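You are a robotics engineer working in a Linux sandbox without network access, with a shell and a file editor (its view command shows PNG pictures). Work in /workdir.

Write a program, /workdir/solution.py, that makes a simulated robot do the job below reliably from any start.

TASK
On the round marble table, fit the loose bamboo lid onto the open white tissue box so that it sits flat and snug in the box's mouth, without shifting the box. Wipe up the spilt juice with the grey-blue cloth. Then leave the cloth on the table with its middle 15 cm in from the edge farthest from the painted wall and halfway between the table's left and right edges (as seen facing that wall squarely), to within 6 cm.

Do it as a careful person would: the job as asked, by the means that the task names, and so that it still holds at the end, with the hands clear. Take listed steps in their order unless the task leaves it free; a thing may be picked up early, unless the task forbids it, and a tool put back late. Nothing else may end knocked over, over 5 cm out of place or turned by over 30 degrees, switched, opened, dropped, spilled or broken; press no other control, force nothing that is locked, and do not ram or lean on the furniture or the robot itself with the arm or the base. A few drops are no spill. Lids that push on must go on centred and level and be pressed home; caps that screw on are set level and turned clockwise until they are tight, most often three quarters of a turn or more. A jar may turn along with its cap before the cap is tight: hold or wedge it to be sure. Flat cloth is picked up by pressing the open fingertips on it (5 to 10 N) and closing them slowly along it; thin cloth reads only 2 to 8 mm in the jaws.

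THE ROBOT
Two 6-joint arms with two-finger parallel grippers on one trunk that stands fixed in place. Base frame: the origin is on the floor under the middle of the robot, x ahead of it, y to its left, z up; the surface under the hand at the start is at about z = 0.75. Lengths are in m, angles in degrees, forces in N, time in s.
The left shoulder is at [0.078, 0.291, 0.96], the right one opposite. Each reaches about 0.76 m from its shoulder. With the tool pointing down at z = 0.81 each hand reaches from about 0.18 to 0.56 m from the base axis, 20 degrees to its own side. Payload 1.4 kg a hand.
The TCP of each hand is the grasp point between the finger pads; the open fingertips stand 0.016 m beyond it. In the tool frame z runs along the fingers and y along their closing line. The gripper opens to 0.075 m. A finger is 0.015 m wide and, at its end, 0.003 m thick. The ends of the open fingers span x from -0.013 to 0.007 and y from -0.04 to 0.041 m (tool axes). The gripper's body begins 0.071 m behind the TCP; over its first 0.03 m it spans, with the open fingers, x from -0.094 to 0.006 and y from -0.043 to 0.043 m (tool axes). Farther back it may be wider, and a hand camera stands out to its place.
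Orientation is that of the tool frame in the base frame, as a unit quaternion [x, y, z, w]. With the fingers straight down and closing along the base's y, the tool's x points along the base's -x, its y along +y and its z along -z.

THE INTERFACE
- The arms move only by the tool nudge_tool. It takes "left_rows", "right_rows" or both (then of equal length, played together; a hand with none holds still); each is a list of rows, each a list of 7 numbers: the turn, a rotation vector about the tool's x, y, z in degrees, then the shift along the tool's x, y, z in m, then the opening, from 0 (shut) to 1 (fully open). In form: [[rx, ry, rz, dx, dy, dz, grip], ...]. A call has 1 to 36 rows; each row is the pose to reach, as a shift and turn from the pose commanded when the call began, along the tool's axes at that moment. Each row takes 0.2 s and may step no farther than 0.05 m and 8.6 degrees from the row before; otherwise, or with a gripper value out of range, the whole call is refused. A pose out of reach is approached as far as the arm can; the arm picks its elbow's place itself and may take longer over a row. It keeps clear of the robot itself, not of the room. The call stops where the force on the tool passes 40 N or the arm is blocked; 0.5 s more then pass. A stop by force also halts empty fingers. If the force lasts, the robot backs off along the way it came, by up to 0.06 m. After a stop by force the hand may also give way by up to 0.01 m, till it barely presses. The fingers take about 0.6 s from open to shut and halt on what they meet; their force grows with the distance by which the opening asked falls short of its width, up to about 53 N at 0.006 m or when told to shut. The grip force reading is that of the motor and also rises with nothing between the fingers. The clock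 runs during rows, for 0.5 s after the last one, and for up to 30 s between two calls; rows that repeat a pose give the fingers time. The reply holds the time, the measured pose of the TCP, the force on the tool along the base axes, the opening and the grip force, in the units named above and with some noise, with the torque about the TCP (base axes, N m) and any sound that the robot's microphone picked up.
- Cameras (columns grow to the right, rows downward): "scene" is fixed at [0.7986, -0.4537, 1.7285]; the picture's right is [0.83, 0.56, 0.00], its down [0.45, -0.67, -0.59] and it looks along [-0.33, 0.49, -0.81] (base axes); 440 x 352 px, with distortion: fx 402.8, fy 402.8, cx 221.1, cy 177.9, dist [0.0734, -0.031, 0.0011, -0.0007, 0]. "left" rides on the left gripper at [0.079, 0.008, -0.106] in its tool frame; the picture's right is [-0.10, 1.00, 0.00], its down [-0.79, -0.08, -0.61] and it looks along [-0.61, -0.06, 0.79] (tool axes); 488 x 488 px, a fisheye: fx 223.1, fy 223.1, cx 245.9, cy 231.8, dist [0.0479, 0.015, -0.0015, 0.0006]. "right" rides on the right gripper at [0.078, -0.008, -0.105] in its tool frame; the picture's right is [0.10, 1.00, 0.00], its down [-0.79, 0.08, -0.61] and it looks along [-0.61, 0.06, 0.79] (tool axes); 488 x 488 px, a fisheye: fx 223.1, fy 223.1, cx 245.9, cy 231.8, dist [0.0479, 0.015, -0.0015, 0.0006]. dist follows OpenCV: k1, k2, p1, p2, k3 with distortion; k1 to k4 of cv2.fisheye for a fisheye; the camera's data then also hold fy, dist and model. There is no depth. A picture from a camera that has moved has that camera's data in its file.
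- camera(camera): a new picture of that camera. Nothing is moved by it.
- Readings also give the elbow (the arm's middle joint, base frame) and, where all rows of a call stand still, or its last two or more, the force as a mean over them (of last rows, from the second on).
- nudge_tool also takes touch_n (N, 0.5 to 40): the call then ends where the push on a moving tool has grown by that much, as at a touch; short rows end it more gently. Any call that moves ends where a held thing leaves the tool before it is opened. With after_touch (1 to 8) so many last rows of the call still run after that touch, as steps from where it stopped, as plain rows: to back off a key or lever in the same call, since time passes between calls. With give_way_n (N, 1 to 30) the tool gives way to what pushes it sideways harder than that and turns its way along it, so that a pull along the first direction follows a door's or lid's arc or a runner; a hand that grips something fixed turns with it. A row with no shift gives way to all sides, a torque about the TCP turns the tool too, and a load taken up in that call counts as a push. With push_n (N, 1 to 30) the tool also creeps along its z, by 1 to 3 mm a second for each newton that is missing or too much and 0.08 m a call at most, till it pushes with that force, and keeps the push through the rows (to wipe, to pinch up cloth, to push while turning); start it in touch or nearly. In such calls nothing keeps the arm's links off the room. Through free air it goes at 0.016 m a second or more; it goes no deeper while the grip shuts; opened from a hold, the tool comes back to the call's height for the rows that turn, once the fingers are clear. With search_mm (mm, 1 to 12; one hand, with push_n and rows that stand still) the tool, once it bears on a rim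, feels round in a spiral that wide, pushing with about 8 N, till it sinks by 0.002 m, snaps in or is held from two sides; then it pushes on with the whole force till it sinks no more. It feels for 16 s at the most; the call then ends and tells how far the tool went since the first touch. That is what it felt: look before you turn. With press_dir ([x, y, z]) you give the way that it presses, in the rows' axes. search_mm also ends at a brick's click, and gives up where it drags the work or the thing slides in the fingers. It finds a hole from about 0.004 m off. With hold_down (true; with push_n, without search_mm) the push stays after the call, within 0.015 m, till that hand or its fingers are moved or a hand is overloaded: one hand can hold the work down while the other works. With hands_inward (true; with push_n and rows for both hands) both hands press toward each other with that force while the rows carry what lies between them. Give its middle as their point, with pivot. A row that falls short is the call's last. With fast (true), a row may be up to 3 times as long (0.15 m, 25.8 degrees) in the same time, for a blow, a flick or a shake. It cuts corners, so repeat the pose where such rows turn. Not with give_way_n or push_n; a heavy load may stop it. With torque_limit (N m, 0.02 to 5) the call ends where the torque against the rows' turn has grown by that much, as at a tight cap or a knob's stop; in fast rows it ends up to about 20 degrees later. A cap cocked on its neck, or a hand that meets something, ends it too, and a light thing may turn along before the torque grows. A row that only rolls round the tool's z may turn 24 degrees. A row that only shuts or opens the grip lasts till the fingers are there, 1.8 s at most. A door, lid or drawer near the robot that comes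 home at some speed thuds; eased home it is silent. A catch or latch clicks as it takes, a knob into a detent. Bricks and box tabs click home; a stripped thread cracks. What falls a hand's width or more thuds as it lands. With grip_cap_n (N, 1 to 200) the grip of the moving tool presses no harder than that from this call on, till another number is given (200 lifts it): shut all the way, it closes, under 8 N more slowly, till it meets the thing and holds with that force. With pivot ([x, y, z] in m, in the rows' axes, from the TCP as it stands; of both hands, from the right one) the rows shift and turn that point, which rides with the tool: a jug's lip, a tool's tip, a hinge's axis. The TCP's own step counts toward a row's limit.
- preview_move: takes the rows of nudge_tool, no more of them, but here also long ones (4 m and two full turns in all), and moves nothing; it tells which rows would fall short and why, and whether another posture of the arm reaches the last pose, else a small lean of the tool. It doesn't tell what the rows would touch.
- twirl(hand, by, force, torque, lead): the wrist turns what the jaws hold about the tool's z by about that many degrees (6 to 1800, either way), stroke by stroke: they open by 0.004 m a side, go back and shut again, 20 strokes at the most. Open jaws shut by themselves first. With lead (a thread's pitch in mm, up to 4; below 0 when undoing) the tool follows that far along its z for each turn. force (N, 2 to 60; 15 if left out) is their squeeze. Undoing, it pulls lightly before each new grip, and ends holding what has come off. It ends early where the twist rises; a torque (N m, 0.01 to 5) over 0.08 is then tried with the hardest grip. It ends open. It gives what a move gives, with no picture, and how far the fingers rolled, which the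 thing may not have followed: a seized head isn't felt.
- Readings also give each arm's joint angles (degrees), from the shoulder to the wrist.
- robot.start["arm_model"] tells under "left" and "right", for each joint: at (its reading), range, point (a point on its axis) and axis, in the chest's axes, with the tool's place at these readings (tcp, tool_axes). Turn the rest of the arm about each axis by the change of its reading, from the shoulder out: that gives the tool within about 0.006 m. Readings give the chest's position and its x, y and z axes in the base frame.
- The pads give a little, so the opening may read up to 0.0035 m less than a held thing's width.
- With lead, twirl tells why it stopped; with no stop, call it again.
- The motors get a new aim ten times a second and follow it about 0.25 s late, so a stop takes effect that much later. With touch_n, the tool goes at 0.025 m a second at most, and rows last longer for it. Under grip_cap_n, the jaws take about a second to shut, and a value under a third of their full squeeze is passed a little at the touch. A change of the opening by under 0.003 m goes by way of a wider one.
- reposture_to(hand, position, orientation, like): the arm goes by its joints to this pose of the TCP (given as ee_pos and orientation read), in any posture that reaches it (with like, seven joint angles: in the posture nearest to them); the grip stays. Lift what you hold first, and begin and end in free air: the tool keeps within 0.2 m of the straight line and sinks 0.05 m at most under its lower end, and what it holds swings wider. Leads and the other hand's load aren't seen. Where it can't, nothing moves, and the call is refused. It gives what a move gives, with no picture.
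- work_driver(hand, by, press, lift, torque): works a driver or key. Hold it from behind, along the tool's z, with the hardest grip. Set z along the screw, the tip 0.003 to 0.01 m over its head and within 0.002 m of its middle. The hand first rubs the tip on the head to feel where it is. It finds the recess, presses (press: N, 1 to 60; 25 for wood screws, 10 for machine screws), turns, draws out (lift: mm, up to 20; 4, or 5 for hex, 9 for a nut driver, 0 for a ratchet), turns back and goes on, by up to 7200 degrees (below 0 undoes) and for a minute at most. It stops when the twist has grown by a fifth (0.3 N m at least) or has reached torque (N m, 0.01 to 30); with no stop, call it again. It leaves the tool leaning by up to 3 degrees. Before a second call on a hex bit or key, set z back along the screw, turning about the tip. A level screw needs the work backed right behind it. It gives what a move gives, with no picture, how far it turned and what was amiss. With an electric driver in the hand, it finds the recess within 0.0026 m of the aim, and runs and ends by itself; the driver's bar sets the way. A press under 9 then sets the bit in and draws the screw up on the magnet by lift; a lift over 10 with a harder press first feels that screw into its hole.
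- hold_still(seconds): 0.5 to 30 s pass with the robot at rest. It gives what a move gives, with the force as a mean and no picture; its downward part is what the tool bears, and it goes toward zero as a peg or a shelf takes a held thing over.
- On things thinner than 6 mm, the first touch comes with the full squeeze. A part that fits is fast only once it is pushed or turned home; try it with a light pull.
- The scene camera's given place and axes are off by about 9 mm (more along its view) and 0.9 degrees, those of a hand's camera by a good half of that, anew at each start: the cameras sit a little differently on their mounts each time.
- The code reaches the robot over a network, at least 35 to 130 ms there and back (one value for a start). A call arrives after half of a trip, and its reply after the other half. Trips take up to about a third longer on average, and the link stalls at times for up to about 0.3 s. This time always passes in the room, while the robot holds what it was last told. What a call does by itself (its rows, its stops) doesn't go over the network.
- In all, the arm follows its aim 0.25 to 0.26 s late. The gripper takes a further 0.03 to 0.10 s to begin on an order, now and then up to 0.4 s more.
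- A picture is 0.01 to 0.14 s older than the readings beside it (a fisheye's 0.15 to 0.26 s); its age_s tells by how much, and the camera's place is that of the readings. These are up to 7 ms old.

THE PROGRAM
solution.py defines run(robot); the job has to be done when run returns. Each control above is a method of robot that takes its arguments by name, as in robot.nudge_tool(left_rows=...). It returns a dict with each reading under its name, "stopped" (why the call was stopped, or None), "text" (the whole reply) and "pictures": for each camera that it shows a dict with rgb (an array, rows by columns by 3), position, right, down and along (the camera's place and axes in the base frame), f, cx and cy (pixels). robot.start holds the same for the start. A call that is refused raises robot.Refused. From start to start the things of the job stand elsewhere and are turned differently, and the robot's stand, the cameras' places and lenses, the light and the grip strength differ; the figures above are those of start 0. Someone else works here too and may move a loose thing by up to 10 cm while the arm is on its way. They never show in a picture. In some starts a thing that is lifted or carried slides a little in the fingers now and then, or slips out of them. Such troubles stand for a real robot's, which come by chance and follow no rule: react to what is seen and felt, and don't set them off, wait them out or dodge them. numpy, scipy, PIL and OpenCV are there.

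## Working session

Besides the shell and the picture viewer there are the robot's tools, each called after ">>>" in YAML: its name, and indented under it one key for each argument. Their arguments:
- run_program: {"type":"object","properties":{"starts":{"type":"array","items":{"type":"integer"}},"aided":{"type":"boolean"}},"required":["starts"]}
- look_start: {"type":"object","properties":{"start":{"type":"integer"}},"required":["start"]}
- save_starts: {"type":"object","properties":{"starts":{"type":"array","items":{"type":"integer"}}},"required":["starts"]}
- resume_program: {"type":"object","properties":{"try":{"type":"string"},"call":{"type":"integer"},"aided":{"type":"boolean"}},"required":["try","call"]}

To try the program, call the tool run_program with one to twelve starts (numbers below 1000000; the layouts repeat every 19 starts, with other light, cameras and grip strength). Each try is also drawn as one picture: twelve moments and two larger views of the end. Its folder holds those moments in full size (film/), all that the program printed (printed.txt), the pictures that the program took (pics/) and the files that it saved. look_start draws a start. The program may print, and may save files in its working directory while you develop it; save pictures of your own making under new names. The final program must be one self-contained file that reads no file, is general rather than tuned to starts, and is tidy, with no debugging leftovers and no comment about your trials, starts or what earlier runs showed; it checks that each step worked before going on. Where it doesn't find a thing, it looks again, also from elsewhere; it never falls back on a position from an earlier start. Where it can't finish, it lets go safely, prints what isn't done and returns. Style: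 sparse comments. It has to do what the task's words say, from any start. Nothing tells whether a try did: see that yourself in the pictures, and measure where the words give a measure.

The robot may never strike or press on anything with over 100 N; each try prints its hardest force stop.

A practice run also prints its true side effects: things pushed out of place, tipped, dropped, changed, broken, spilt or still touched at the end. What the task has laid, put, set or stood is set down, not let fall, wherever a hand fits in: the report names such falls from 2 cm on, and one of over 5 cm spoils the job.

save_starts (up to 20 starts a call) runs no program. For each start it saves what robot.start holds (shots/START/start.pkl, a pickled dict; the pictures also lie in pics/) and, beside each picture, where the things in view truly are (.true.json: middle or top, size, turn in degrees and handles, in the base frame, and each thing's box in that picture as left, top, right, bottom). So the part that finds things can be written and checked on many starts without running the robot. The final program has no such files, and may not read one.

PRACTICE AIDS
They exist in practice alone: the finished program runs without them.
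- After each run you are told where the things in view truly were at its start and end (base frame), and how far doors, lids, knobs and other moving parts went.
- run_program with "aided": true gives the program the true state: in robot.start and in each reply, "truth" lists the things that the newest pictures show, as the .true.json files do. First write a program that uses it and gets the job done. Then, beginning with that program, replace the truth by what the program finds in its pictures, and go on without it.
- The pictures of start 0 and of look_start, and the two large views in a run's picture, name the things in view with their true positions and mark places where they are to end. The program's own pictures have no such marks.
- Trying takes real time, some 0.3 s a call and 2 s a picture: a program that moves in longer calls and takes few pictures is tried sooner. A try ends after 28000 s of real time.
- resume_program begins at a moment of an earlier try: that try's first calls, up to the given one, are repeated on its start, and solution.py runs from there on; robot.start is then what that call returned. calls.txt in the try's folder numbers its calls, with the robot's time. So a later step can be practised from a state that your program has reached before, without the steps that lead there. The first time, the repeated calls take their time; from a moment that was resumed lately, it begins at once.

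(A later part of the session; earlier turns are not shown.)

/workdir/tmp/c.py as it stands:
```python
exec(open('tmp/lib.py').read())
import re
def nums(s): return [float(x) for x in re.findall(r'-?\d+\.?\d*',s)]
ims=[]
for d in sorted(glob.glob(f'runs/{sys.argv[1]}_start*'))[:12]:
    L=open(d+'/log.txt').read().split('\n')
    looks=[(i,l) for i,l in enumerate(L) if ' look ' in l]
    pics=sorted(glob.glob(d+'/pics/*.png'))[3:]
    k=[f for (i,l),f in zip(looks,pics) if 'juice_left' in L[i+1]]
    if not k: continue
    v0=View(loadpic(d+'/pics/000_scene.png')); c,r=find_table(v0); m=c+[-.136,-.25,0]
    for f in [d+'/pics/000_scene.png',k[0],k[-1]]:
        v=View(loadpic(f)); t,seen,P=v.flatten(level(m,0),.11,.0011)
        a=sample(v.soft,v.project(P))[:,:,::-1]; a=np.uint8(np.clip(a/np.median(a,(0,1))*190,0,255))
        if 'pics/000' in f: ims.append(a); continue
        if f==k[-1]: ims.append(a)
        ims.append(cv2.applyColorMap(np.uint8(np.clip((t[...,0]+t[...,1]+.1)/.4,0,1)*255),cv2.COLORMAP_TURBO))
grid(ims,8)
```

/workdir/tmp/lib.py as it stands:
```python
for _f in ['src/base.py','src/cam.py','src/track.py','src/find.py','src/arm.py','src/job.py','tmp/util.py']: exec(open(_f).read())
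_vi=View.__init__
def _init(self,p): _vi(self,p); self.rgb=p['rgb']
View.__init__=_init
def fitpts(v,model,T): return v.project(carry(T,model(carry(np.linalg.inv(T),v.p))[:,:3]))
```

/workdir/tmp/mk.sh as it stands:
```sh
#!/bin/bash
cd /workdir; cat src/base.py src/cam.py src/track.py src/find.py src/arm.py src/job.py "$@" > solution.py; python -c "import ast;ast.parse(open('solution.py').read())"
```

View /workdir/tmp/g.png

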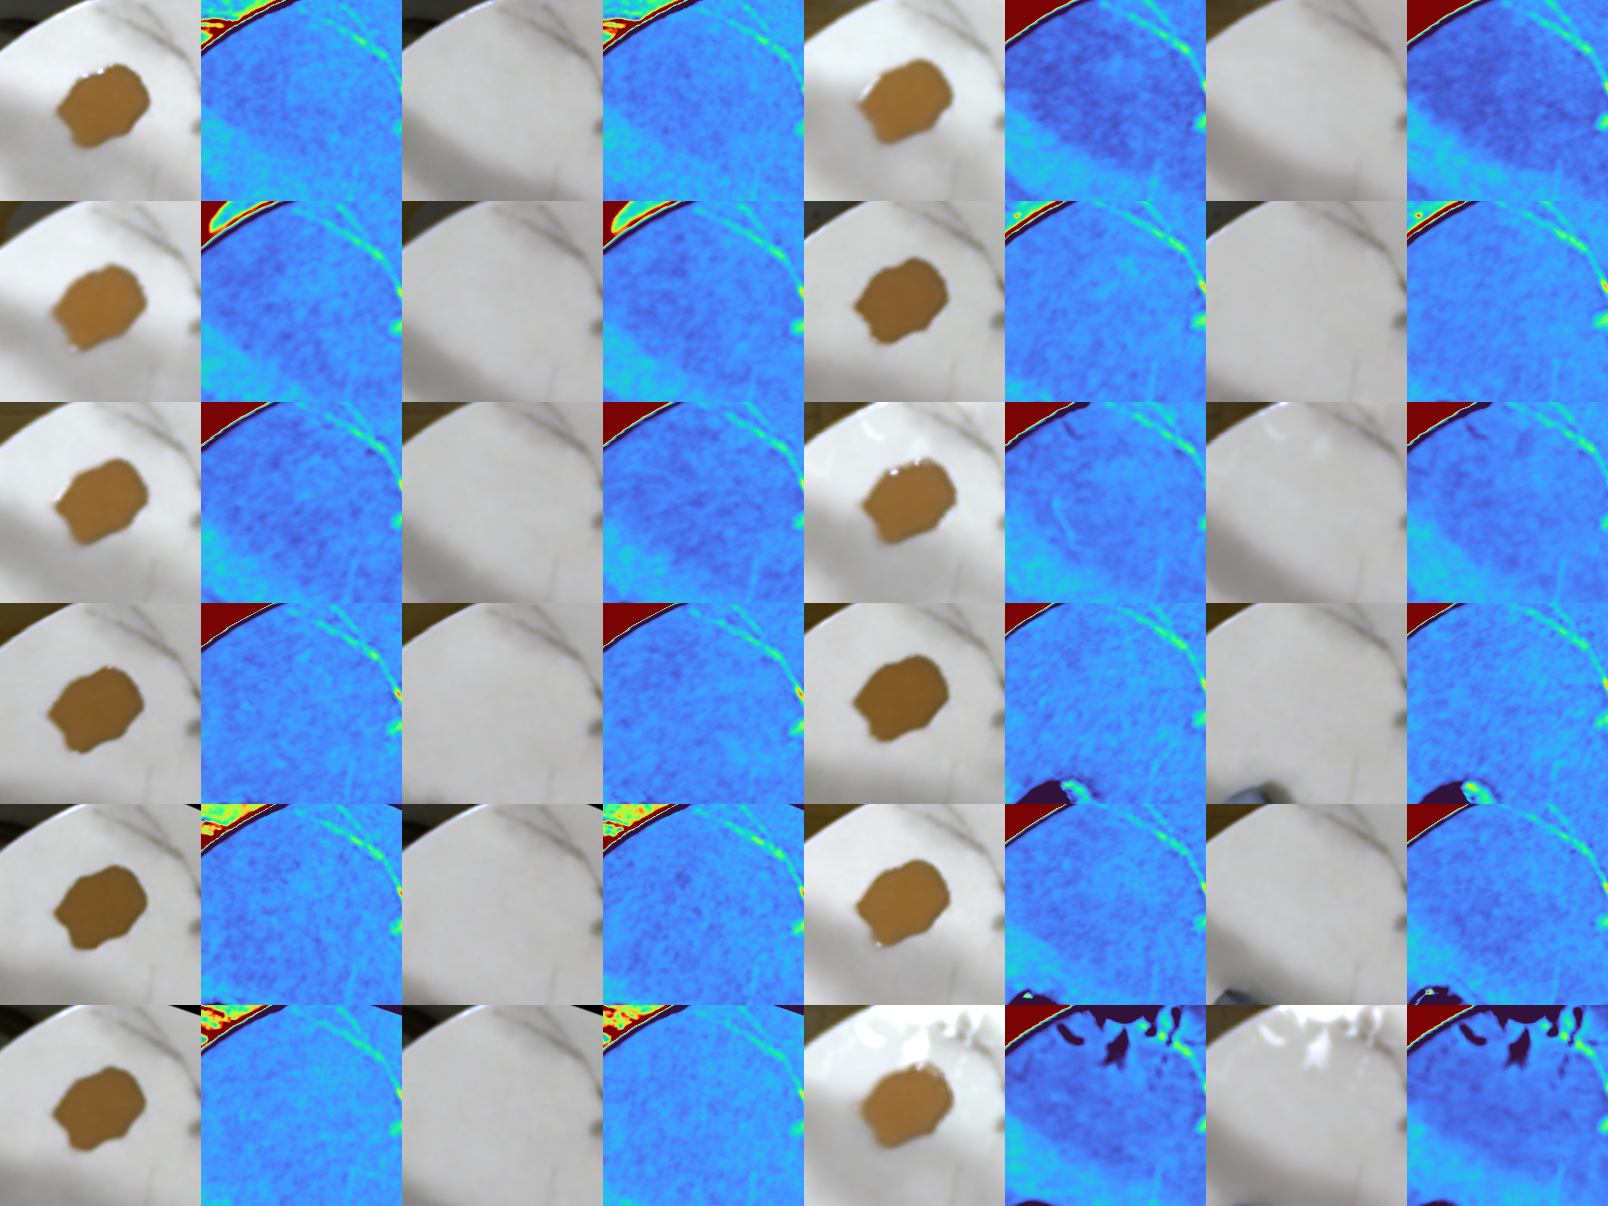

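```bash
cd /workdir; tmp/mk.sh src/dbg.py
```

```text
(no output)
```

>>> run_program:
  starts: [14,15,16,17,18,100,101,102,103,104,105,106]
  aided: true

```text
start 14: the program ran to its end; ended at 169 s after 104 calls; force stops 0; side effects: none; picture: runs/018_start14/film.png
truly, at the start (base frame, m): bamboo lid middle [0.409, 0.278, 0.756], turned 126.0 degrees; mouth top [0.595, 0.113, 0.827], turned -45.0 degrees; microfibre cloth middle [0.303, 0.016, 0.757], its own corners [[0.385, -0.056, 0.772], [0.407, -0.051, 0.753], [0.406, -0.053, 0.757], [0.381, -0.056, 0.757]], 26% lying open; round marble table top [0.533, 0.038, 0.75], turned -45.0 degrees; tissue middle [0.592, 0.111, 0.818], its own corners [[0.497, 0.147, 0.818], [0.629, 0.016, 0.818], [0.629, 0.016, 0.819], [0.497, 0.147, 0.819]], 55% lying open; tissue stack middle [0.595, 0.113, 0.786], turned -45.0 degrees; tissue box middle [0.595, 0.113, 0.791], turned -45.0 degrees
truly, at the end (base frame, m): bamboo lid middle [0.595, 0.113, 0.834], turned 135.0 degrees; mouth top [0.595, 0.113, 0.827], turned -45.0 degrees; microfibre cloth middle [0.35, -0.129, 0.766], its own corners [[0.394, -0.084, 0.751], [0.41, -0.059, 0.753], [0.409, -0.064, 0.751], [0.387, -0.085, 0.753]], 16% lying open; round marble table top [0.533, 0.038, 0.75], turned -45.0 degrees
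Done: the lid is seated, the juice is gone and the cloth lies 1.4 cm from its place.

start 15: the program ran to its end; ended at 175 s after 105 calls; force stops 0; side effects: none; picture: runs/018_start15/film.png
truly, at the start (base frame, m): bamboo lid middle [0.425, 0.332, 0.756], turned 49.0 degrees; mouth top [0.595, 0.113, 0.827], turned -45.0 degrees; microfibre cloth middle [0.303, 0.016, 0.757], its own corners [[0.385, -0.056, 0.772], [0.407, -0.051, 0.753], [0.406, -0.053, 0.757], [0.381, -0.056, 0.757]], 26% lying open; round marble table top [0.533, 0.038, 0.75], turned -45.0 degrees; tissue middle [0.592, 0.111, 0.818], its own corners [[0.497, 0.147, 0.818], [0.629, 0.016, 0.818], [0.629, 0.016, 0.819], [0.497, 0.147, 0.819]], 55% lying open; tissue stack middle [0.595, 0.113, 0.786], turned -45.0 degrees
truly, at the end (base frame, m): bamboo lid middle [0.595, 0.113, 0.834], turned -45.0 degrees; mouth top [0.595, 0.113, 0.827], turned -45.0 degrees; microfibre cloth middle [0.343, -0.122, 0.765], its own corners [[0.397, -0.077, 0.751], [0.411, -0.058, 0.751], [0.412, -0.068, 0.751], [0.387, -0.094, 0.753]], 16% lying open; round marble table top [0.533, 0.038, 0.75], turned -45.0 degrees
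Done: the lid is seated, the juice is gone and the cloth lies 1.9 cm from its place.

start 16: the program ran to its end; ended at 165 s after 102 calls; force stops 0; side effects: none; picture: runs/018_start16/film.png
truly, at the start (base frame, m): bamboo lid middle [0.487, 0.274, 0.756], turned 50.0 degrees; mouth top [0.63, 0.078, 0.827], turned -45.0 degrees; microfibre cloth middle [0.338, -0.019, 0.757], its own corners [[0.42, -0.092, 0.772], [0.443, -0.087, 0.753], [0.441, -0.088, 0.757], [0.416, -0.091, 0.757]], 26% lying open; round marble table top [0.568, 0.003, 0.75], turned -45.0 degrees
truly, at the end (base frame, m): bamboo lid middle [0.631, 0.078, 0.834], turned -45.0 degrees; mouth top [0.63, 0.078, 0.827], turned -45.0 degrees; microfibre cloth middle [0.393, -0.169, 0.766], its own corners [[0.448, -0.134, 0.751], [0.465, -0.115, 0.753], [0.463, -0.121, 0.751], [0.44, -0.137, 0.753]], 16% lying open; round marble table top [0.568, 0.003, 0.75], turned -45.0 degrees
Done: the lid is seated, the juice is gone and the cloth lies 0.8 cm from its place.

start 17: the program ran to its end; ended at 156 s after 101 calls; force stops 0; side effects: none; picture: runs/018_start17/film.png
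truly, at the start (base frame, m): bamboo lid middle [0.4, 0.277, 0.756], turned 33.0 degrees; mouth top [0.595, 0.113, 0.827], turned -45.0 degrees; microfibre cloth middle [0.303, 0.016, 0.757], its own corners [[0.385, -0.056, 0.772], [0.407, -0.051, 0.753], [0.406, -0.053, 0.757], [0.381, -0.056, 0.757]], 26% lying open; round marble table top [0.533, 0.038, 0.75], turned -45.0 degrees; tissue middle [0.592, 0.111, 0.818], its own corners [[0.497, 0.147, 0.818], [0.629, 0.016, 0.818], [0.629, 0.016, 0.819], [0.497, 0.147, 0.819]], 55% lying open; tissue stack middle [0.595, 0.113, 0.786], turned -45.0 degrees; tissue box middle [0.595, 0.113, 0.791], turned -45.0 degrees
truly, at the end (base frame, m): bamboo lid middle [0.594, 0.113, 0.834], turned -45.0 degrees; mouth top [0.595, 0.113, 0.827], turned -45.0 degrees; microfibre cloth middle [0.344, -0.129, 0.766], its own corners [[0.397, -0.079, 0.751], [0.401, -0.05, 0.753], [0.407, -0.062, 0.751], [0.391, -0.082, 0.753]], 17% lying open; round marble table top [0.533, 0.038, 0.75], turned -45.0 degrees
Done: the lid is seated, the juice is gone and the cloth lies 2.7 cm from its place.

start 18: the program ran to its end; ended at 170 s after 101 calls; force stops 0; side effects: none; picture: runs/018_start18/film.png
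truly, at the start (base frame, m): bamboo lid middle [0.436, 0.248, 0.756], turned 44.0 degrees; mouth top [0.595, 0.043, 0.827], turned -45.0 degrees; microfibre cloth middle [0.303, -0.054, 0.757], its own corners [[0.385, -0.127, 0.772], [0.407, -0.122, 0.753], [0.406, -0.123, 0.757], [0.381, -0.126, 0.757]], 26% lying open; round marble table top [0.533, -0.033, 0.75], turned -45.0 degrees; tissue middle [0.592, 0.04, 0.818], its own corners [[0.497, 0.076, 0.818], [0.629, -0.055, 0.818], [0.629, -0.055, 0.819], [0.497, 0.076, 0.819]], 55% lying open; tissue stack middle [0.595, 0.043, 0.786], turned -45.0 degrees; tissue box middle [0.595, 0.043, 0.791], turned -45.0 degrees
truly, at the end (base frame, m): bamboo lid middle [0.594, 0.043, 0.834], turned -45.0 degrees; mouth top [0.595, 0.043, 0.827], turned -45.0 degrees; microfibre cloth middle [0.349, -0.192, 0.765], its own corners [[0.387, -0.128, 0.751], [0.378, -0.094, 0.753], [0.393, -0.107, 0.751], [0.378, -0.129, 0.753]], 17% lying open; round marble table top [0.533, -0.033, 0.75], turned -45.0 degrees
Done: the lid is seated, the juice is gone and the cloth lies 2.7 cm from its place.

start 100: the program ran to its end; ended at 255 s after 160 calls; force stops 0; side effects: none; picture: runs/018_start100/film.png
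truly, at the start (base frame, m): bamboo lid middle [0.464, 0.3, 0.756], turned 44.0 degrees; mouth top [0.63, 0.078, 0.827], turned -45.0 degrees; microfibre cloth middle [0.338, -0.019, 0.757], its own corners [[0.42, -0.092, 0.772], [0.443, -0.087, 0.753], [0.441, -0.088, 0.757], [0.416, -0.091, 0.757]], 26% lying open; round marble table top [0.568, 0.002, 0.75], turned -45.0 degrees
truly, at the end (base frame, m): bamboo lid middle [0.631, 0.077, 0.834], turned -44.0 degrees; mouth top [0.63, 0.078, 0.827], turned -45.0 degrees; microfibre cloth middle [0.394, -0.158, 0.765], its own corners [[0.46, -0.123, 0.751], [0.469, -0.098, 0.751], [0.465, -0.108, 0.751], [0.444, -0.125, 0.753]], 17% lying open; round marble table top [0.568, 0.002, 0.75], turned -45.0 degrees
Done: the lid is seated, the juice is gone and the cloth lies 1.8 cm from its place.

start 101: the program ran to its end; ended at 166 s after 103 calls; force stops 0; side effects: none; picture: runs/018_start101/film.png
truly, at the start (base frame, m): bamboo lid middle [0.513, 0.216, 0.756], turned -142.0 degrees; mouth top [0.665, 0.042, 0.827], turned -45.0 degrees; microfibre cloth middle [0.373, -0.054, 0.757], its own corners [[0.455, -0.127, 0.772], [0.478, -0.122, 0.753], [0.477, -0.124, 0.757], [0.451, -0.127, 0.757]], 26% lying open; round marble table top [0.603, -0.033, 0.75], turned -45.0 degrees
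truly, at the end (base frame, m): bamboo lid middle [0.665, 0.042, 0.834], turned 136.0 degrees; mouth top [0.665, 0.042, 0.827], turned -45.0 degrees; microfibre cloth middle [0.425, -0.219, 0.768], its own corners [[0.485, -0.193, 0.751], [0.506, -0.176, 0.752], [0.503, -0.182, 0.751], [0.486, -0.201, 0.753]], 17% lying open; round marble table top [0.603, -0.033, 0.75], turned -45.0 degrees
Done: the lid is seated, the juice is gone and the cloth lies 0.3 cm from its place.

start 102: the program ran to its end; ended at 216 s after 133 calls; force stops 0; side effects: none; picture: runs/018_start102/film.png
truly, at the start (base frame, m): bamboo lid middle [0.479, 0.311, 0.756], turned 42.0 degrees; mouth top [0.595, 0.113, 0.827], turned -45.0 degrees; microfibre cloth middle [0.303, 0.016, 0.757], its own corners [[0.385, -0.056, 0.772], [0.407, -0.051, 0.753], [0.406, -0.053, 0.757], [0.381, -0.056, 0.757]], 26% lying open; round marble table top [0.533, 0.038, 0.75], turned -45.0 degrees; tissue middle [0.592, 0.111, 0.818], its own corners [[0.497, 0.147, 0.818], [0.629, 0.016, 0.818], [0.629, 0.016, 0.819], [0.497, 0.147, 0.819]], 55% lying open
truly, at the end (base frame, m): bamboo lid middle [0.596, 0.113, 0.834], turned -44.0 degrees; mouth top [0.595, 0.113, 0.827], turned -45.0 degrees; microfibre cloth middle [0.348, -0.14, 0.767], its own corners [[0.39, -0.052, 0.751], [0.393, -0.059, 0.758], [0.407, -0.067, 0.753], [0.381, -0.054, 0.755]], 17% lying open; round marble table top [0.533, 0.038, 0.75], turned -45.0 degrees
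Done: the lid is seated, the juice is gone and the cloth lies 0.3 cm from its place.

start 103: the program ran to its end; ended at 177 s after 109 calls; force stops 0; side effects: none; picture: runs/018_start103/film.png
truly, at the start (base frame, m): bamboo lid middle [0.435, 0.236, 0.756], turned -49.0 degrees; mouth top [0.63, 0.078, 0.827], turned -45.0 degrees; microfibre cloth middle [0.338, -0.019, 0.757], its own corners [[0.42, -0.092, 0.772], [0.443, -0.087, 0.753], [0.441, -0.088, 0.757], [0.416, -0.091, 0.757]], 26% lying open; round marble table top [0.568, 0.003, 0.75], turned -45.0 degrees
truly, at the end (base frame, m): bamboo lid middle [0.63, 0.076, 0.834], turned -45.0 degrees; mouth top [0.63, 0.078, 0.827], turned -45.0 degrees; microfibre cloth middle [0.396, -0.156, 0.766], its own corners [[0.454, -0.131, 0.751], [0.477, -0.11, 0.751], [0.472, -0.116, 0.751], [0.452, -0.13, 0.753]], 17% lying open; round marble table top [0.568, 0.003, 0.75], turned -45.0 degrees
Done: the lid is seated, the juice is gone and the cloth lies 2.1 cm from its place.

start 104: the program ran to its end; ended at 188 s after 117 calls; force stops 0; side effects: none; picture: runs/018_start104/film.png
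truly, at the start (base frame, m): bamboo lid middle [0.436, 0.321, 0.756], turned 122.0 degrees; mouth top [0.63, 0.148, 0.827], turned -45.0 degrees; microfibre cloth middle [0.338, 0.052, 0.757], its own corners [[0.42, -0.021, 0.772], [0.443, -0.016, 0.753], [0.441, -0.018, 0.757], [0.416, -0.021, 0.757]], 26% lying open; round marble table top [0.568, 0.073, 0.75], turned -45.0 degrees
truly, at the end (base frame, m): bamboo lid middle [0.631, 0.149, 0.834], turned 135.0 degrees; mouth top [0.63, 0.149, 0.827], turned -45.0 degrees; microfibre cloth middle [0.377, -0.093, 0.766], its own corners [[0.447, -0.073, 0.751], [0.461, -0.047, 0.752], [0.462, -0.056, 0.751], [0.436, -0.064, 0.752]], 16% lying open; round marble table top [0.568, 0.073, 0.75], turned -45.0 degrees
Done: the lid is seated, the juice is gone and the cloth lies 2.2 cm from its place.

start 105: the program ran to its end; ended at 197 s after 128 calls; force stops 0; side effects: none; picture: runs/018_start105/film.png
truly, at the start (base frame, m): bamboo lid middle [0.39, 0.285, 0.756], turned -31.0 degrees; mouth top [0.595, 0.113, 0.827], turned -45.0 degrees; microfibre cloth middle [0.303, 0.016, 0.757], its own corners [[0.385, -0.056, 0.772], [0.407, -0.051, 0.753], [0.406, -0.053, 0.757], [0.381, -0.056, 0.757]], 26% lying open; round marble table top [0.533, 0.038, 0.75], turned -45.0 degrees; tissue middle [0.592, 0.111, 0.818], its own corners [[0.497, 0.147, 0.818], [0.629, 0.016, 0.818], [0.629, 0.016, 0.819], [0.497, 0.147, 0.819]], 55% lying open; tissue stack middle [0.595, 0.113, 0.786], turned -45.0 degrees; tissue box middle [0.595, 0.113, 0.791], turned -45.0 degrees
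truly, at the end (base frame, m): bamboo lid middle [0.594, 0.113, 0.834], turned -44.0 degrees; mouth top [0.595, 0.113, 0.827], turned -45.0 degrees; microfibre cloth middle [0.355, -0.139, 0.766], its own corners [[0.422, -0.125, 0.752], [0.434, -0.103, 0.751], [0.433, -0.104, 0.754], [0.411, -0.117, 0.758]], 18% lying open; round marble table top [0.533, 0.038, 0.75], turned -45.0 degrees
Done: the lid is seated, the juice is gone and the cloth lies 0.7 cm from its place.

start 106: the program ran to its end; ended at 156 s after 97 calls; force stops 0; side effects: none; picture: runs/018_start106/film.png
truly, at the start (base frame, m): bamboo lid middle [0.411, 0.286, 0.756], turned -28.0 degrees; mouth top [0.595, 0.113, 0.827], turned -45.0 degrees; microfibre cloth middle [0.303, 0.016, 0.757], its own corners [[0.385, -0.056, 0.772], [0.407, -0.051, 0.753], [0.406, -0.053, 0.757], [0.381, -0.056, 0.757]], 26% lying open; round marble table top [0.533, 0.038, 0.75], turned -45.0 degrees; tissue middle [0.592, 0.111, 0.818], its own corners [[0.497, 0.147, 0.818], [0.629, 0.016, 0.818], [0.629, 0.016, 0.819], [0.497, 0.147, 0.819]], 55% lying open
truly, at the end (base frame, m): bamboo lid middle [0.596, 0.113, 0.834], turned -44.0 degrees; mouth top [0.595, 0.113, 0.827], turned -45.0 degrees; microfibre cloth middle [0.357, -0.113, 0.766], its own corners [[0.411, -0.072, 0.752], [0.418, -0.045, 0.752], [0.413, -0.051, 0.751], [0.395, -0.07, 0.752]], 16% lying open; round marble table top [0.533, 0.038, 0.75], turned -45.0 degrees
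Done: the lid is seated, the juice is gone and the cloth lies 2.6 cm from its place.
```

```bash
cd /workdir; python tmp/summ.py 018; python tmp/c.py 018
```

```text
14 picks 1 / 1 strNone 1 setup 2 REL 7 seatF 1 felt 1 / 1 take 1 juice ['[]', '[]'] stops 2 oor 0
     seated [9.3 9.  8.9 8.7] [0.1 0.4 9. ] -0.22  felt [(-1.3, [-0.23, -0.13])]
     boxerr [4. 6.] centre [2. 3.] r 0.404 wall 44 goalerr [-1.  6.] rel [-3.  3.] | clothbias-centre [-4.  4.] true miss 13
15 picks 1 / 1 strNone 0 setup 2 REL 9 seatF 1 felt 1 / 1 take 1 juice ['[]', '[]'] stops 2 oor 0
     seated [9.5 9.2 9.1 8.8] [0.4 0.4 9.2] -0.15  felt [(-1.4, [-0.16, -0.28])]
     boxerr [-2.  3.] centre [-6.  2.] r 0.402 wall 44 goalerr [-8.  6.] rel [-2.  4.] | clothbias-centre [3. 3.] true miss 22
16 picks 1 / 1 strNone 0 setup 2 REL 8 seatF 1 felt 1 / 1 take 1 juice ['[]', '[]'] stops 2 oor 0
     seated [8.8 8.6 8.9 8.7] [0.6 1.9 8.8] -0.51  felt [(-1.2, [0.03, -0.41])]
     boxerr [ 0. -4.] centre [-1. -8.] r 0.395 wall 46 goalerr [ 8. -5.] rel [9. 3.] | clothbias-centre [5. 4.] true miss 8
17 picks 1 / 1 strNone 0 setup 2 REL 8 seatF 1 felt 1 / 1 take 1 juice ['[]', '[]'] stops 0 oor 0
     seated [9.3 9.1 8.8 8.6] [-0.5 -0.   8.9] 0.15  felt [(-1.5, [0.0, -0.2])]
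     boxerr [-8.  1.] centre [-8. -5.] r 0.404 wall 46 goalerr [-6. -9.] rel [ 2. -4.] | clothbias-centre [-1.  8.] true miss 16
18 picks 1 / 1 strNone 0 setup 2 REL 7 seatF 1 felt 1 / 1 take 1 juice ['[]', '[]'] stops 0 oor 0
     seated [9.  8.8 8.7 8.4] [-1.   0.8  8.7] -0.11  felt [(-0.8, [-0.31, 0.0])]
     boxerr [ 8. 12.] centre [3. 8.] r 0.405 wall 46 goalerr [5. 3.] rel [ 2. -5.] | clothbias-centre [8. 3.] true miss 21
100 picks 1 / 3 strNone 1 setup 2 REL 7 seatF 1 felt 1 / 1 take 1 juice ['[]', '[]'] stops 6 oor 0
     seated [8.9 8.7 9.2 9. ] [0.7 0.8 9. ] 0.10  felt [(-0.5, [-0.04, -0.25])]
     boxerr [-5.  4.] centre [-4.  4.] r 0.393 wall 46 goalerr [6. 8.] rel [10.  4.] | clothbias-centre [9. 3.] true miss 19
101 picks 1 / 1 strNone 0 setup 2 REL 7 seatF 1 felt 1 / 1 take 1 juice ['[]', '[]'] stops 0 oor 0
     seated [8.9 8.5 9.2 8.9] [0.2 0.1 8.9] -0.00  felt [(-1.3, [-0.17, -0.35])]
     boxerr [-10. -10.] centre [-12. -15.] r 0.406 wall 46 goalerr [-11. -20.] rel [ 1. -5.] | clothbias-centre [ 3. -0.] true miss 7
102 picks 1 / 1 strNone 1 setup 2 REL 7 seatF 1 felt 1 / 1 take 2 juice ['[]', '[]'] stops 2 oor 0
     seated [9.  8.9 8.5 8.4] [0.9 2.2 8.7] 0.54  felt [(-1.1, [-0.49, -0.09])]
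     boxerr [ 8. 13.] centre [ 9. 10.] r 0.401 wall 46 goalerr [13.  8.] rel [ 4. -2.] | clothbias-centre [14. -2.] true miss 6
103 picks 1 / 1 strNone 0 setup 2 REL 9 seatF 1 felt 1 / 1 take 1 juice ['[]', '[]'] stops 2 oor 0
     seated [9.  9.1 8.9 9. ] [ 1.  -0.6  9. ] -0.25  felt [(-1.2, [-0.03, -0.24])]
     boxerr [ 0. -2.] centre [-1. -1.] r 0.394 wall 46 goalerr [9. 3.] rel [10.  4.] | clothbias-centre [4. 5.] true miss 21
104 picks 1 / 1 strNone 0 setup 2 REL 12 seatF 2 felt 1 / 1 take 1 juice ['[]', '[]'] stops 0 oor 0
     seated [9.3 8.7 8.1 7.6] [1.  2.4 8.4] 0.23  felt [(-0.8, [-0.65, -0.24])]
     boxerr [ 2. 12.] centre [-1.  9.] r 0.402 wall 46 goalerr [2. 7.] rel [ 4. -3.] | clothbias-centre [-0. -1.] true miss 18
105 picks 1 / 1 strNone 0 setup 2 REL 7 seatF 1 felt 1 / 1 take 2 juice ['[]', '[]'] stops 0 oor 0
     seated [9.3 9.  9.3 8.9] [-0.1  0.2  9.1] 0.21  felt [(-1.0, [-0.17, -0.0])]
     boxerr [8. 9.] centre [13. 11.] r 0.398 wall 44 goalerr [14. 18.] rel [1. 7.] | clothbias-centre [5. 1.] true miss 2
106 picks 1 / 1 strNone 0 setup 2 REL 7 seatF 1 felt 1 / 1 take 1 juice ['[]', '[]'] stops 2 oor 0
     seated [9.  8.7 9.3 9. ] [1.  1.4 9. ] 0.03  felt [(-1.4, [-0.21, -0.49])]
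     boxerr [4. 3.] centre [ 5. -1.] r 0.396 wall 44 goalerr [7. 7.] rel [2. 8.] | clothbias-centre [3. 6.] true miss 28
```

View /workdir/runs/018_start100/film.png

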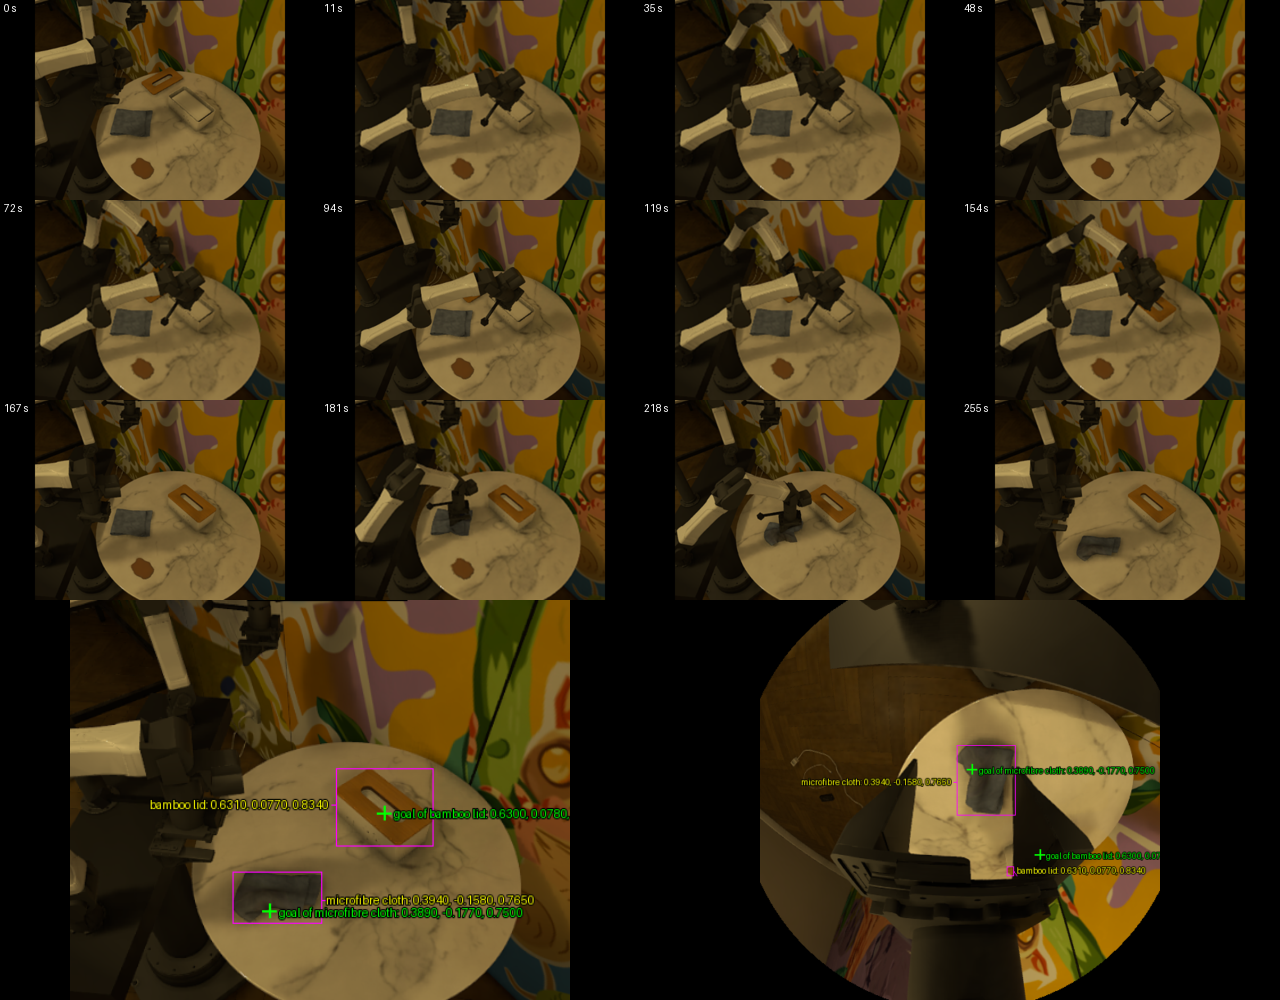

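```bash
cd /workdir; cut -c1-210 runs/018_start100/log.txt | sed -n 14,135p
```

```text
#9 t14 n r [ 0.6158 -0.0512  0.9671] F [-7.32, -2.92, -3.22] op 0.0  
#10 look right bambo [0.464, 0.3, 0.756] y44.0 t0 [0.75, 0.763] tissu [0.63, 0.078, 0.791] y-45.0 t0 [0.75, 0.832]
    find_box ([633.7  83.7 845.5] yaw -44.46 tilt [-4.26 -1.06], 0.834)
#11 look right bambo [0.464, 0.3, 0.756] y44.0 t0 [0.75, 0.763] tissu [0.63, 0.078, 0.791] y-45.0 t0 [0.75, 0.832]
#12 look scene bambo [0.464, 0.3, 0.756] y44.0 t0 [0.75, 0.763] tissu [0.63, 0.078, 0.791] y-45.0 t0 [0.75, 0.832]
    find_lid ([475.6 377.  763. ] yaw -30.69 tilt [ 0. -0.], 0.282)
    find_box ([622.4  98.3 832. ] yaw -44.69 tilt [-0. -0.], 0.589)
    find_lid ([475.6 377.  763. ] yaw -30.69 tilt [ 0. -0.], 0.282)
    spot None
#13 t18 n l [0.2404 0.4231 1.0196] F [2.0, 3.2, 3.1] op 0.075  
#14 look scene bambo [0.464, 0.3, 0.756] y44.0 t0 [0.75, 0.763] tissu [0.63, 0.078, 0.791] y-45.0 t0 [0.75, 0.832]
    find_lid ([472.3 374.7 763. ] yaw -33.45 tilt [ 0. -0.], 0.280)
    find_box ([622.1  98.  832. ] yaw -44.51 tilt [-0. -0.], 0.594)
    find_lid ([472.3 374.7 763. ] yaw -33.45 tilt [ 0. -0.], 0.280)
    spot None
#15 t23 n l [0.3942 0.2024 1.0191] F [-3.8, 0.6, -3.2] op 0.075  
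#16 look left bambo [0.464, 0.3, 0.756] y44.0 t0 [0.75, 0.763] tissu [0.63, 0.078, 0.791] y-45.0 t0 [0.75, 0.832]
    find_lid ([466.1 294.  761.3] yaw 42.76 tilt [-0.42  0.01], 0.960)
    spot [466.1 294.  763. ] yaw 42.76 tilt [0. 0.]
    plan_grip ([466.1 294.  763. ] yaw 42.76 tilt [0. 0.], [-35. -40.   4.] yaw 180.00 tilt [28.65  0.  ])
#17 t29 n l [0.4635 0.2399 0.8894] F [-3.0, 0.5, 0.5] op 0.075  
#18 look left bambo [0.464, 0.3, 0.756] y44.0 t0 [0.75, 0.763] tissu [0.63, 0.078, 0.791] y-45.0 t0 [0.75, 0.832]
    follow_lid ([467.1 293.2 757.9] yaw 43.44 tilt [-1.33 -0.02], 0.972)
#19 t31 n l [0.4707 0.2387 0.812 ] F [-1.7, 0.3, 1.6] op 0.075  
#20 look left bambo [0.464, 0.3, 0.756] y44.0 t0 [0.75, 0.763] tissu [0.63, 0.078, 0.791] y-45.0 t0 [0.75, 0.832]
    follow_lid ([465.3 291.4 757.9] yaw 43.29 tilt [-1.41 -0.17], 0.961)
#21 t33 n l [0.4675 0.2387 0.774 ] F [1.0, -0.4, 1.1] op 0.075  
#22 t34 n l [0.4681 0.2387 0.7694] F [-0.3, 0.2, 2.7] op 0.075  
#23 t35 n l [0.4681 0.2387 0.769 ] F [-0.8, 0.9, 6.0] op 0.075  
#24 t36 n l [0.4681 0.2385 0.7699] F [-0.3, 0.1, -1.7] op 0.075  
#25 look left bambo [0.464, 0.3, 0.756] y44.0 t0 [0.75, 0.763] tissu [0.63, 0.078, 0.791] y-45.0 t0 [0.75, 0.832]
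    follow_lid ([464.2 290.8 758.8] yaw 43.25 tilt [-1.26 -0.39], 0.876)
    straddle [464.2 290.8 758.8] yaw 43.25 tilt [-1.26 -0.39]
#26 t38 n l [0.467  0.2396 0.77  ] F [-0.96, 0.55, -0.03] op 0.0464  
#27 look left bambo [0.466, 0.297, 0.757] y45.0 t0 [0.75, 0.763] tissu [0.63, 0.078, 0.791] y-45.0 t0 [0.75, 0.832]
    follow_lid ([466.2 287.6 759. ] yaw 44.28 tilt [-1.29 -0.42], 0.843)
#28 t40 n l [0.4649 0.2403 0.884 ] F [0.4, -0.5, 0.6] op 0.0001 stopped in row 9 (left hand): the held thing left the tool; the commanded pose is now the measured one stopped in row 9 (left hand): the held thin
    pick None
#29 t42 n l [0.4644 0.2404 0.8834] F [0.11, 0.06, 0.96] op 0.0621  
#30 t43 n l [0.4619 0.2415 0.9107] F [0.3, 0.5, -1.6] op 0.0621  
#31 t44 r l [0.4618 0.2415 0.9102] F [1.2, -0.1, 0.6] op 0.0621  
#32 t47 n l [0.2396 0.4194 1.0175] F [-0.2, -1.1, -1.8] op 0.0621  
#33 look right bambo [0.454, 0.297, 0.756] y44.0 t0 [0.75, 0.763] tissu [0.63, 0.078, 0.791] y-45.0 t0 [0.75, 0.832]
    follow_lid ([610.   73.1 862.2] yaw -51.66 tilt [-6.39 -0.49], 0.210)
#34 look scene bambo [0.454, 0.297, 0.756] y44.0 t0 [0.75, 0.763] tissu [0.63, 0.078, 0.791] y-45.0 t0 [0.75, 0.832]
#35 look right bambo [0.454, 0.297, 0.756] y44.0 t0 [0.75, 0.763] tissu [0.63, 0.078, 0.791] y-45.0 t0 [0.75, 0.832]
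    find_lid ([450.7 295.1 766.2] yaw 45.74 tilt [0.22 0.79], 0.875)
    find_lid ([495.5 402.4 763. ] yaw -11.66 tilt [-0.  0.], 0.369)
    find_box ([621.7  97.9 832. ] yaw -44.22 tilt [-0. -0.], 0.608)
    find_lid ([495.5 402.4 763. ] yaw -11.66 tilt [-0.  0.], 0.369)
    spot None
#36 t52 n l [0.2397 0.4196 1.0176] F [0.13, -0.92, -0.95] op 0.0621  
#37 look scene bambo [0.454, 0.297, 0.756] y44.0 t0 [0.75, 0.763] tissu [0.63, 0.078, 0.791] y-45.0 t0 [0.75, 0.832]
#38 look right bambo [0.454, 0.297, 0.756] y44.0 t0 [0.75, 0.763] tissu [0.63, 0.078, 0.791] y-45.0 t0 [0.75, 0.832]
    find_lid ([450.6 296.1 765.7] yaw 45.48 tilt [0.18 0.67], 0.880)
    find_lid ([495.5 401.1 763. ] yaw -11.87 tilt [-0.  0.], 0.360)
    find_box ([621.7  97.9 832. ] yaw -44.26 tilt [-0. -0.], 0.607)
    find_lid ([495.5 401.1 763. ] yaw -11.87 tilt [-0.  0.], 0.360)
    spot None
#39 t59 n l [0.396  0.2008 1.0212] F [-5.7, 1.9, -4.4] op 0.0621  
#40 look left bambo [0.454, 0.297, 0.756] y44.0 t0 [0.75, 0.763] tissu [0.63, 0.078, 0.791] y-45.0 t0 [0.75, 0.832]
#41 look right bambo [0.454, 0.297, 0.756] y44.0 t0 [0.75, 0.763] tissu [0.63, 0.078, 0.791] y-45.0 t0 [0.75, 0.832]
    find_lid ([451.2 294.  767. ] yaw 45.66 tilt [0.11 0.95], 0.879)
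    find_lid ([458.1 291.1 761.8] yaw 42.53 tilt [-0.23 -0.37], 0.954)
    spot [458.1 291.1 763. ] yaw 42.53 tilt [0. 0.]
    plan_grip ([458.1 291.1 763. ] yaw 42.53 tilt [0. 0.], [-35. -40.   4.] yaw 180.00 tilt [28.65  0.  ])
#42 t67 n l [0.4553 0.236  0.8912] F [-4.4, 1.1, 0.1] op 0.0751  
#43 look left bambo [0.454, 0.297, 0.756] y44.0 t0 [0.75, 0.763] tissu [0.63, 0.078, 0.791] y-45.0 t0 [0.75, 0.832]
    follow_lid ([457.8 290.6 757.8] yaw 43.22 tilt [-1.29  0.03], 0.972)
#44 t69 n l [0.4606 0.2357 0.8129] F [1.0, 0.0, 2.3] op 0.0751  
#45 look left bambo [0.449, 0.24, 0.756] y47.0 t0 [0.75, 0.763] tissu [0.63, 0.078, 0.791] y-45.0 t0 [0.75, 0.832]
    follow_lid ([468.  274.9 777.7] yaw 32.54 tilt [11.28 14.32], 0.376)
    straddle None
    plan_grip ([457.8 290.6 763. ] yaw 43.22 tilt [0. 0.], [-35. -40.   4.] yaw 180.00 tilt [28.65  0.  ])
#46 t71 n l [0.4572 0.2373 0.8842] F [1.4, -0.7, -1.0] op 0.0751  
#47 t72 n l [0.4578 0.2375 0.8882] F [-2.2, 0.9, 0.8] op 0.0751  
#48 look left bambo [0.449, 0.24, 0.756] y47.0 t0 [0.75, 0.763] tissu [0.63, 0.078, 0.791] y-45.0 t0 [0.75, 0.832]
    follow_lid ([451.1 233.7 757.4] yaw 45.82 tilt [-1.02 -0.1 ], 0.917)
    plan_grip ([451.1 233.7 763. ] yaw 45.82 tilt [0. 0.], [-35. -40.   4.] yaw 180.00 tilt [28.65  0.  ])
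#49 t74 n l [0.4533 0.1823 0.893 ] F [-3.8, 2.6, -0.6] op 0.0751  
#50 look left bambo [0.449, 0.24, 0.756] y47.0 t0 [0.75, 0.763] tissu [0.63, 0.078, 0.791] y-45.0 t0 [0.75, 0.832]
    follow_lid ([451.9 230.2 757.2] yaw 45.57 tilt [-1.27  0.33], 0.973)
#51 t76 n l [0.4577 0.1759 0.8152] F [-0.3, 1.2, 1.3] op 0.0751  
#52 look left bambo [0.449, 0.24, 0.756] y47.0 t0 [0.75, 0.763] tissu [0.63, 0.078, 0.791] y-45.0 t0 [0.75, 0.832]
    follow_lid ([450.  229.5 757.4] yaw 45.59 tilt [-1.35  0.2 ], 0.960)
#53 t78 n l [0.4547 0.1781 0.7748] F [0.9, 0.0, 1.3] op 0.0751  
#54 t79 n l [0.4537 0.178  0.7694] F [0.8, 0.7, 1.8] op 0.0751  
#55 t80 n l [0.4541 0.1779 0.7687] F [-3.2, 1.8, 5.0] op 0.075  
#56 t81 n l [0.4541 0.1784 0.7695] F [0.5, 0.6, -1.4] op 0.0751  
#57 look left bambo [0.449, 0.24, 0.756] y47.0 t0 [0.75, 0.763] tissu [0.63, 0.078, 0.791] y-45.0 t0 [0.75, 0.832]
    follow_lid ([448.7 229.8 758. ] yaw 45.71 tilt [-1.25  0.03], 0.893)
    straddle [448.7 229.8 758. ] yaw 45.71 tilt [-1.25  0.03]
#58 t83 n l [0.4534 0.1791 0.7696] F [1.92, -0.84, -0.02] op 0.0463  
#59 look left bambo [0.451, 0.238, 0.756] y48.0 t0 [0.75, 0.763] tissu [0.63, 0.078, 0.791] y-45.0 t0 [0.75, 0.832]
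    follow_lid ([450.8 228.  758. ] yaw 46.68 tilt [-1.28  0.05], 0.890)
#60 t85 n l [0.4513 0.1784 0.8846] F [-4.0, 2.2, 0.5] op 0.0001 stopped in row 9 (left hand): the held thing left the tool; the commanded pose is now the measured one stopped in row 9 (left hand): the held thin
    pick None
#61 t88 n l [0.4515 0.1789 0.8849] F [0.02, -0.04, -0.02] op 0.0628  
#62 t89 n l [0.4489 0.1797 0.9095] F [0.8, -0.3, -2.7] op 0.0628  
#63 t90 r l [0.4487 0.1795 0.9086] F [0.4, -0.6, 0.3] op 0.0628  
#64 t93 n l [0.2376 0.4193 1.0184] F [-1.8, -1.7, -1.9] op 0.0628  
#65 look right bambo [0.441, 0.24, 0.756] y46.0 t0 [0.75, 0.763] tissu [0.63, 0.078, 0.791] y-45.0 t0 [0.75, 0.832]
    follow_lid ([617.8  79.  855.9] yaw -42.60 tilt [-4.23 -6.41], 0.206)
#66 look scene bambo [0.441, 0.24, 0.756] y46.0 t0 [0.75, 0.763] tissu [0.63, 0.078, 0.791] y-45.0 t0 [0.75, 0.832]
#67 look right bambo [0.441, 0.24, 0.756] y46.0 t0 [0.75, 0.763] tissu [0.63, 0.078, 0.791] y-45.0 t0 [0.75, 0.832]
    find_lid ([434.4 218.1 774.5] yaw 44.50 tilt [-1.93  0.93], 0.785)
    find_lid ([491.7 387.2 763. ] yaw -14.28 tilt [ 0. -0.], 0.354)
    find_box ([622.1  98.2 832. ] yaw -44.58 tilt [-0. -0.], 0.591)
    find_lid ([491.7 387.2 763. ] yaw -14.28 tilt [ 0. -0.], 0.354)
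    spot None
#68 t98 n l [0.2378 0.4196 1.0185] F [-1.69, -1.89, -2.21] op 0.0628  
#69 look scene bambo [0.441, 0.24, 0.756] y46.0 t0 [0.75, 0.763] tissu [0.63, 0.078, 0.791] y-45.0 t0 [0.75, 0.832]
#70 look right bambo [0.441, 0.24, 0.756] y46.0 t0 [0.75, 0.763] tissu [0.63, 0.078, 0.791] y-45.0 t0 [0.75, 0.832]
    find_lid ([434.7 219.1 774.2] yaw 44.81 tilt [-1.79  1.  ], 0.790)
    find_lid ([494.8 398.6 763. ] yaw -14.36 tilt [-0.  0.], 0.388)
    find_box ([622.   98.1 832. ] yaw -44.45 tilt [-0. -0.], 0.592)
    find_lid ([494.8 398.6 763. ] yaw -14.36 tilt [-0.  0.], 0.388)
    spot None
#71 t105 n l [0.398  0.2015 1.0205] F [-7.1, 2.4, -4.4] op 0.0628  
#72 look left bambo [0.441, 0.24, 0.756] y46.0 t0 [0.75, 0.763] tissu [0.63, 0.078, 0.791] y-45.0 t0 [0.75, 0.832]
#73 look right bambo [0.441, 0.24, 0.756] y46.0 t0 [0.75, 0.763] tissu [0.63, 0.078, 0.791] y-45.0 t0 [0.75, 0.832]
    find_lid ([434.9 221.6 773.3] yaw 45.00 tilt [-1.55  0.96], 0.789)
```

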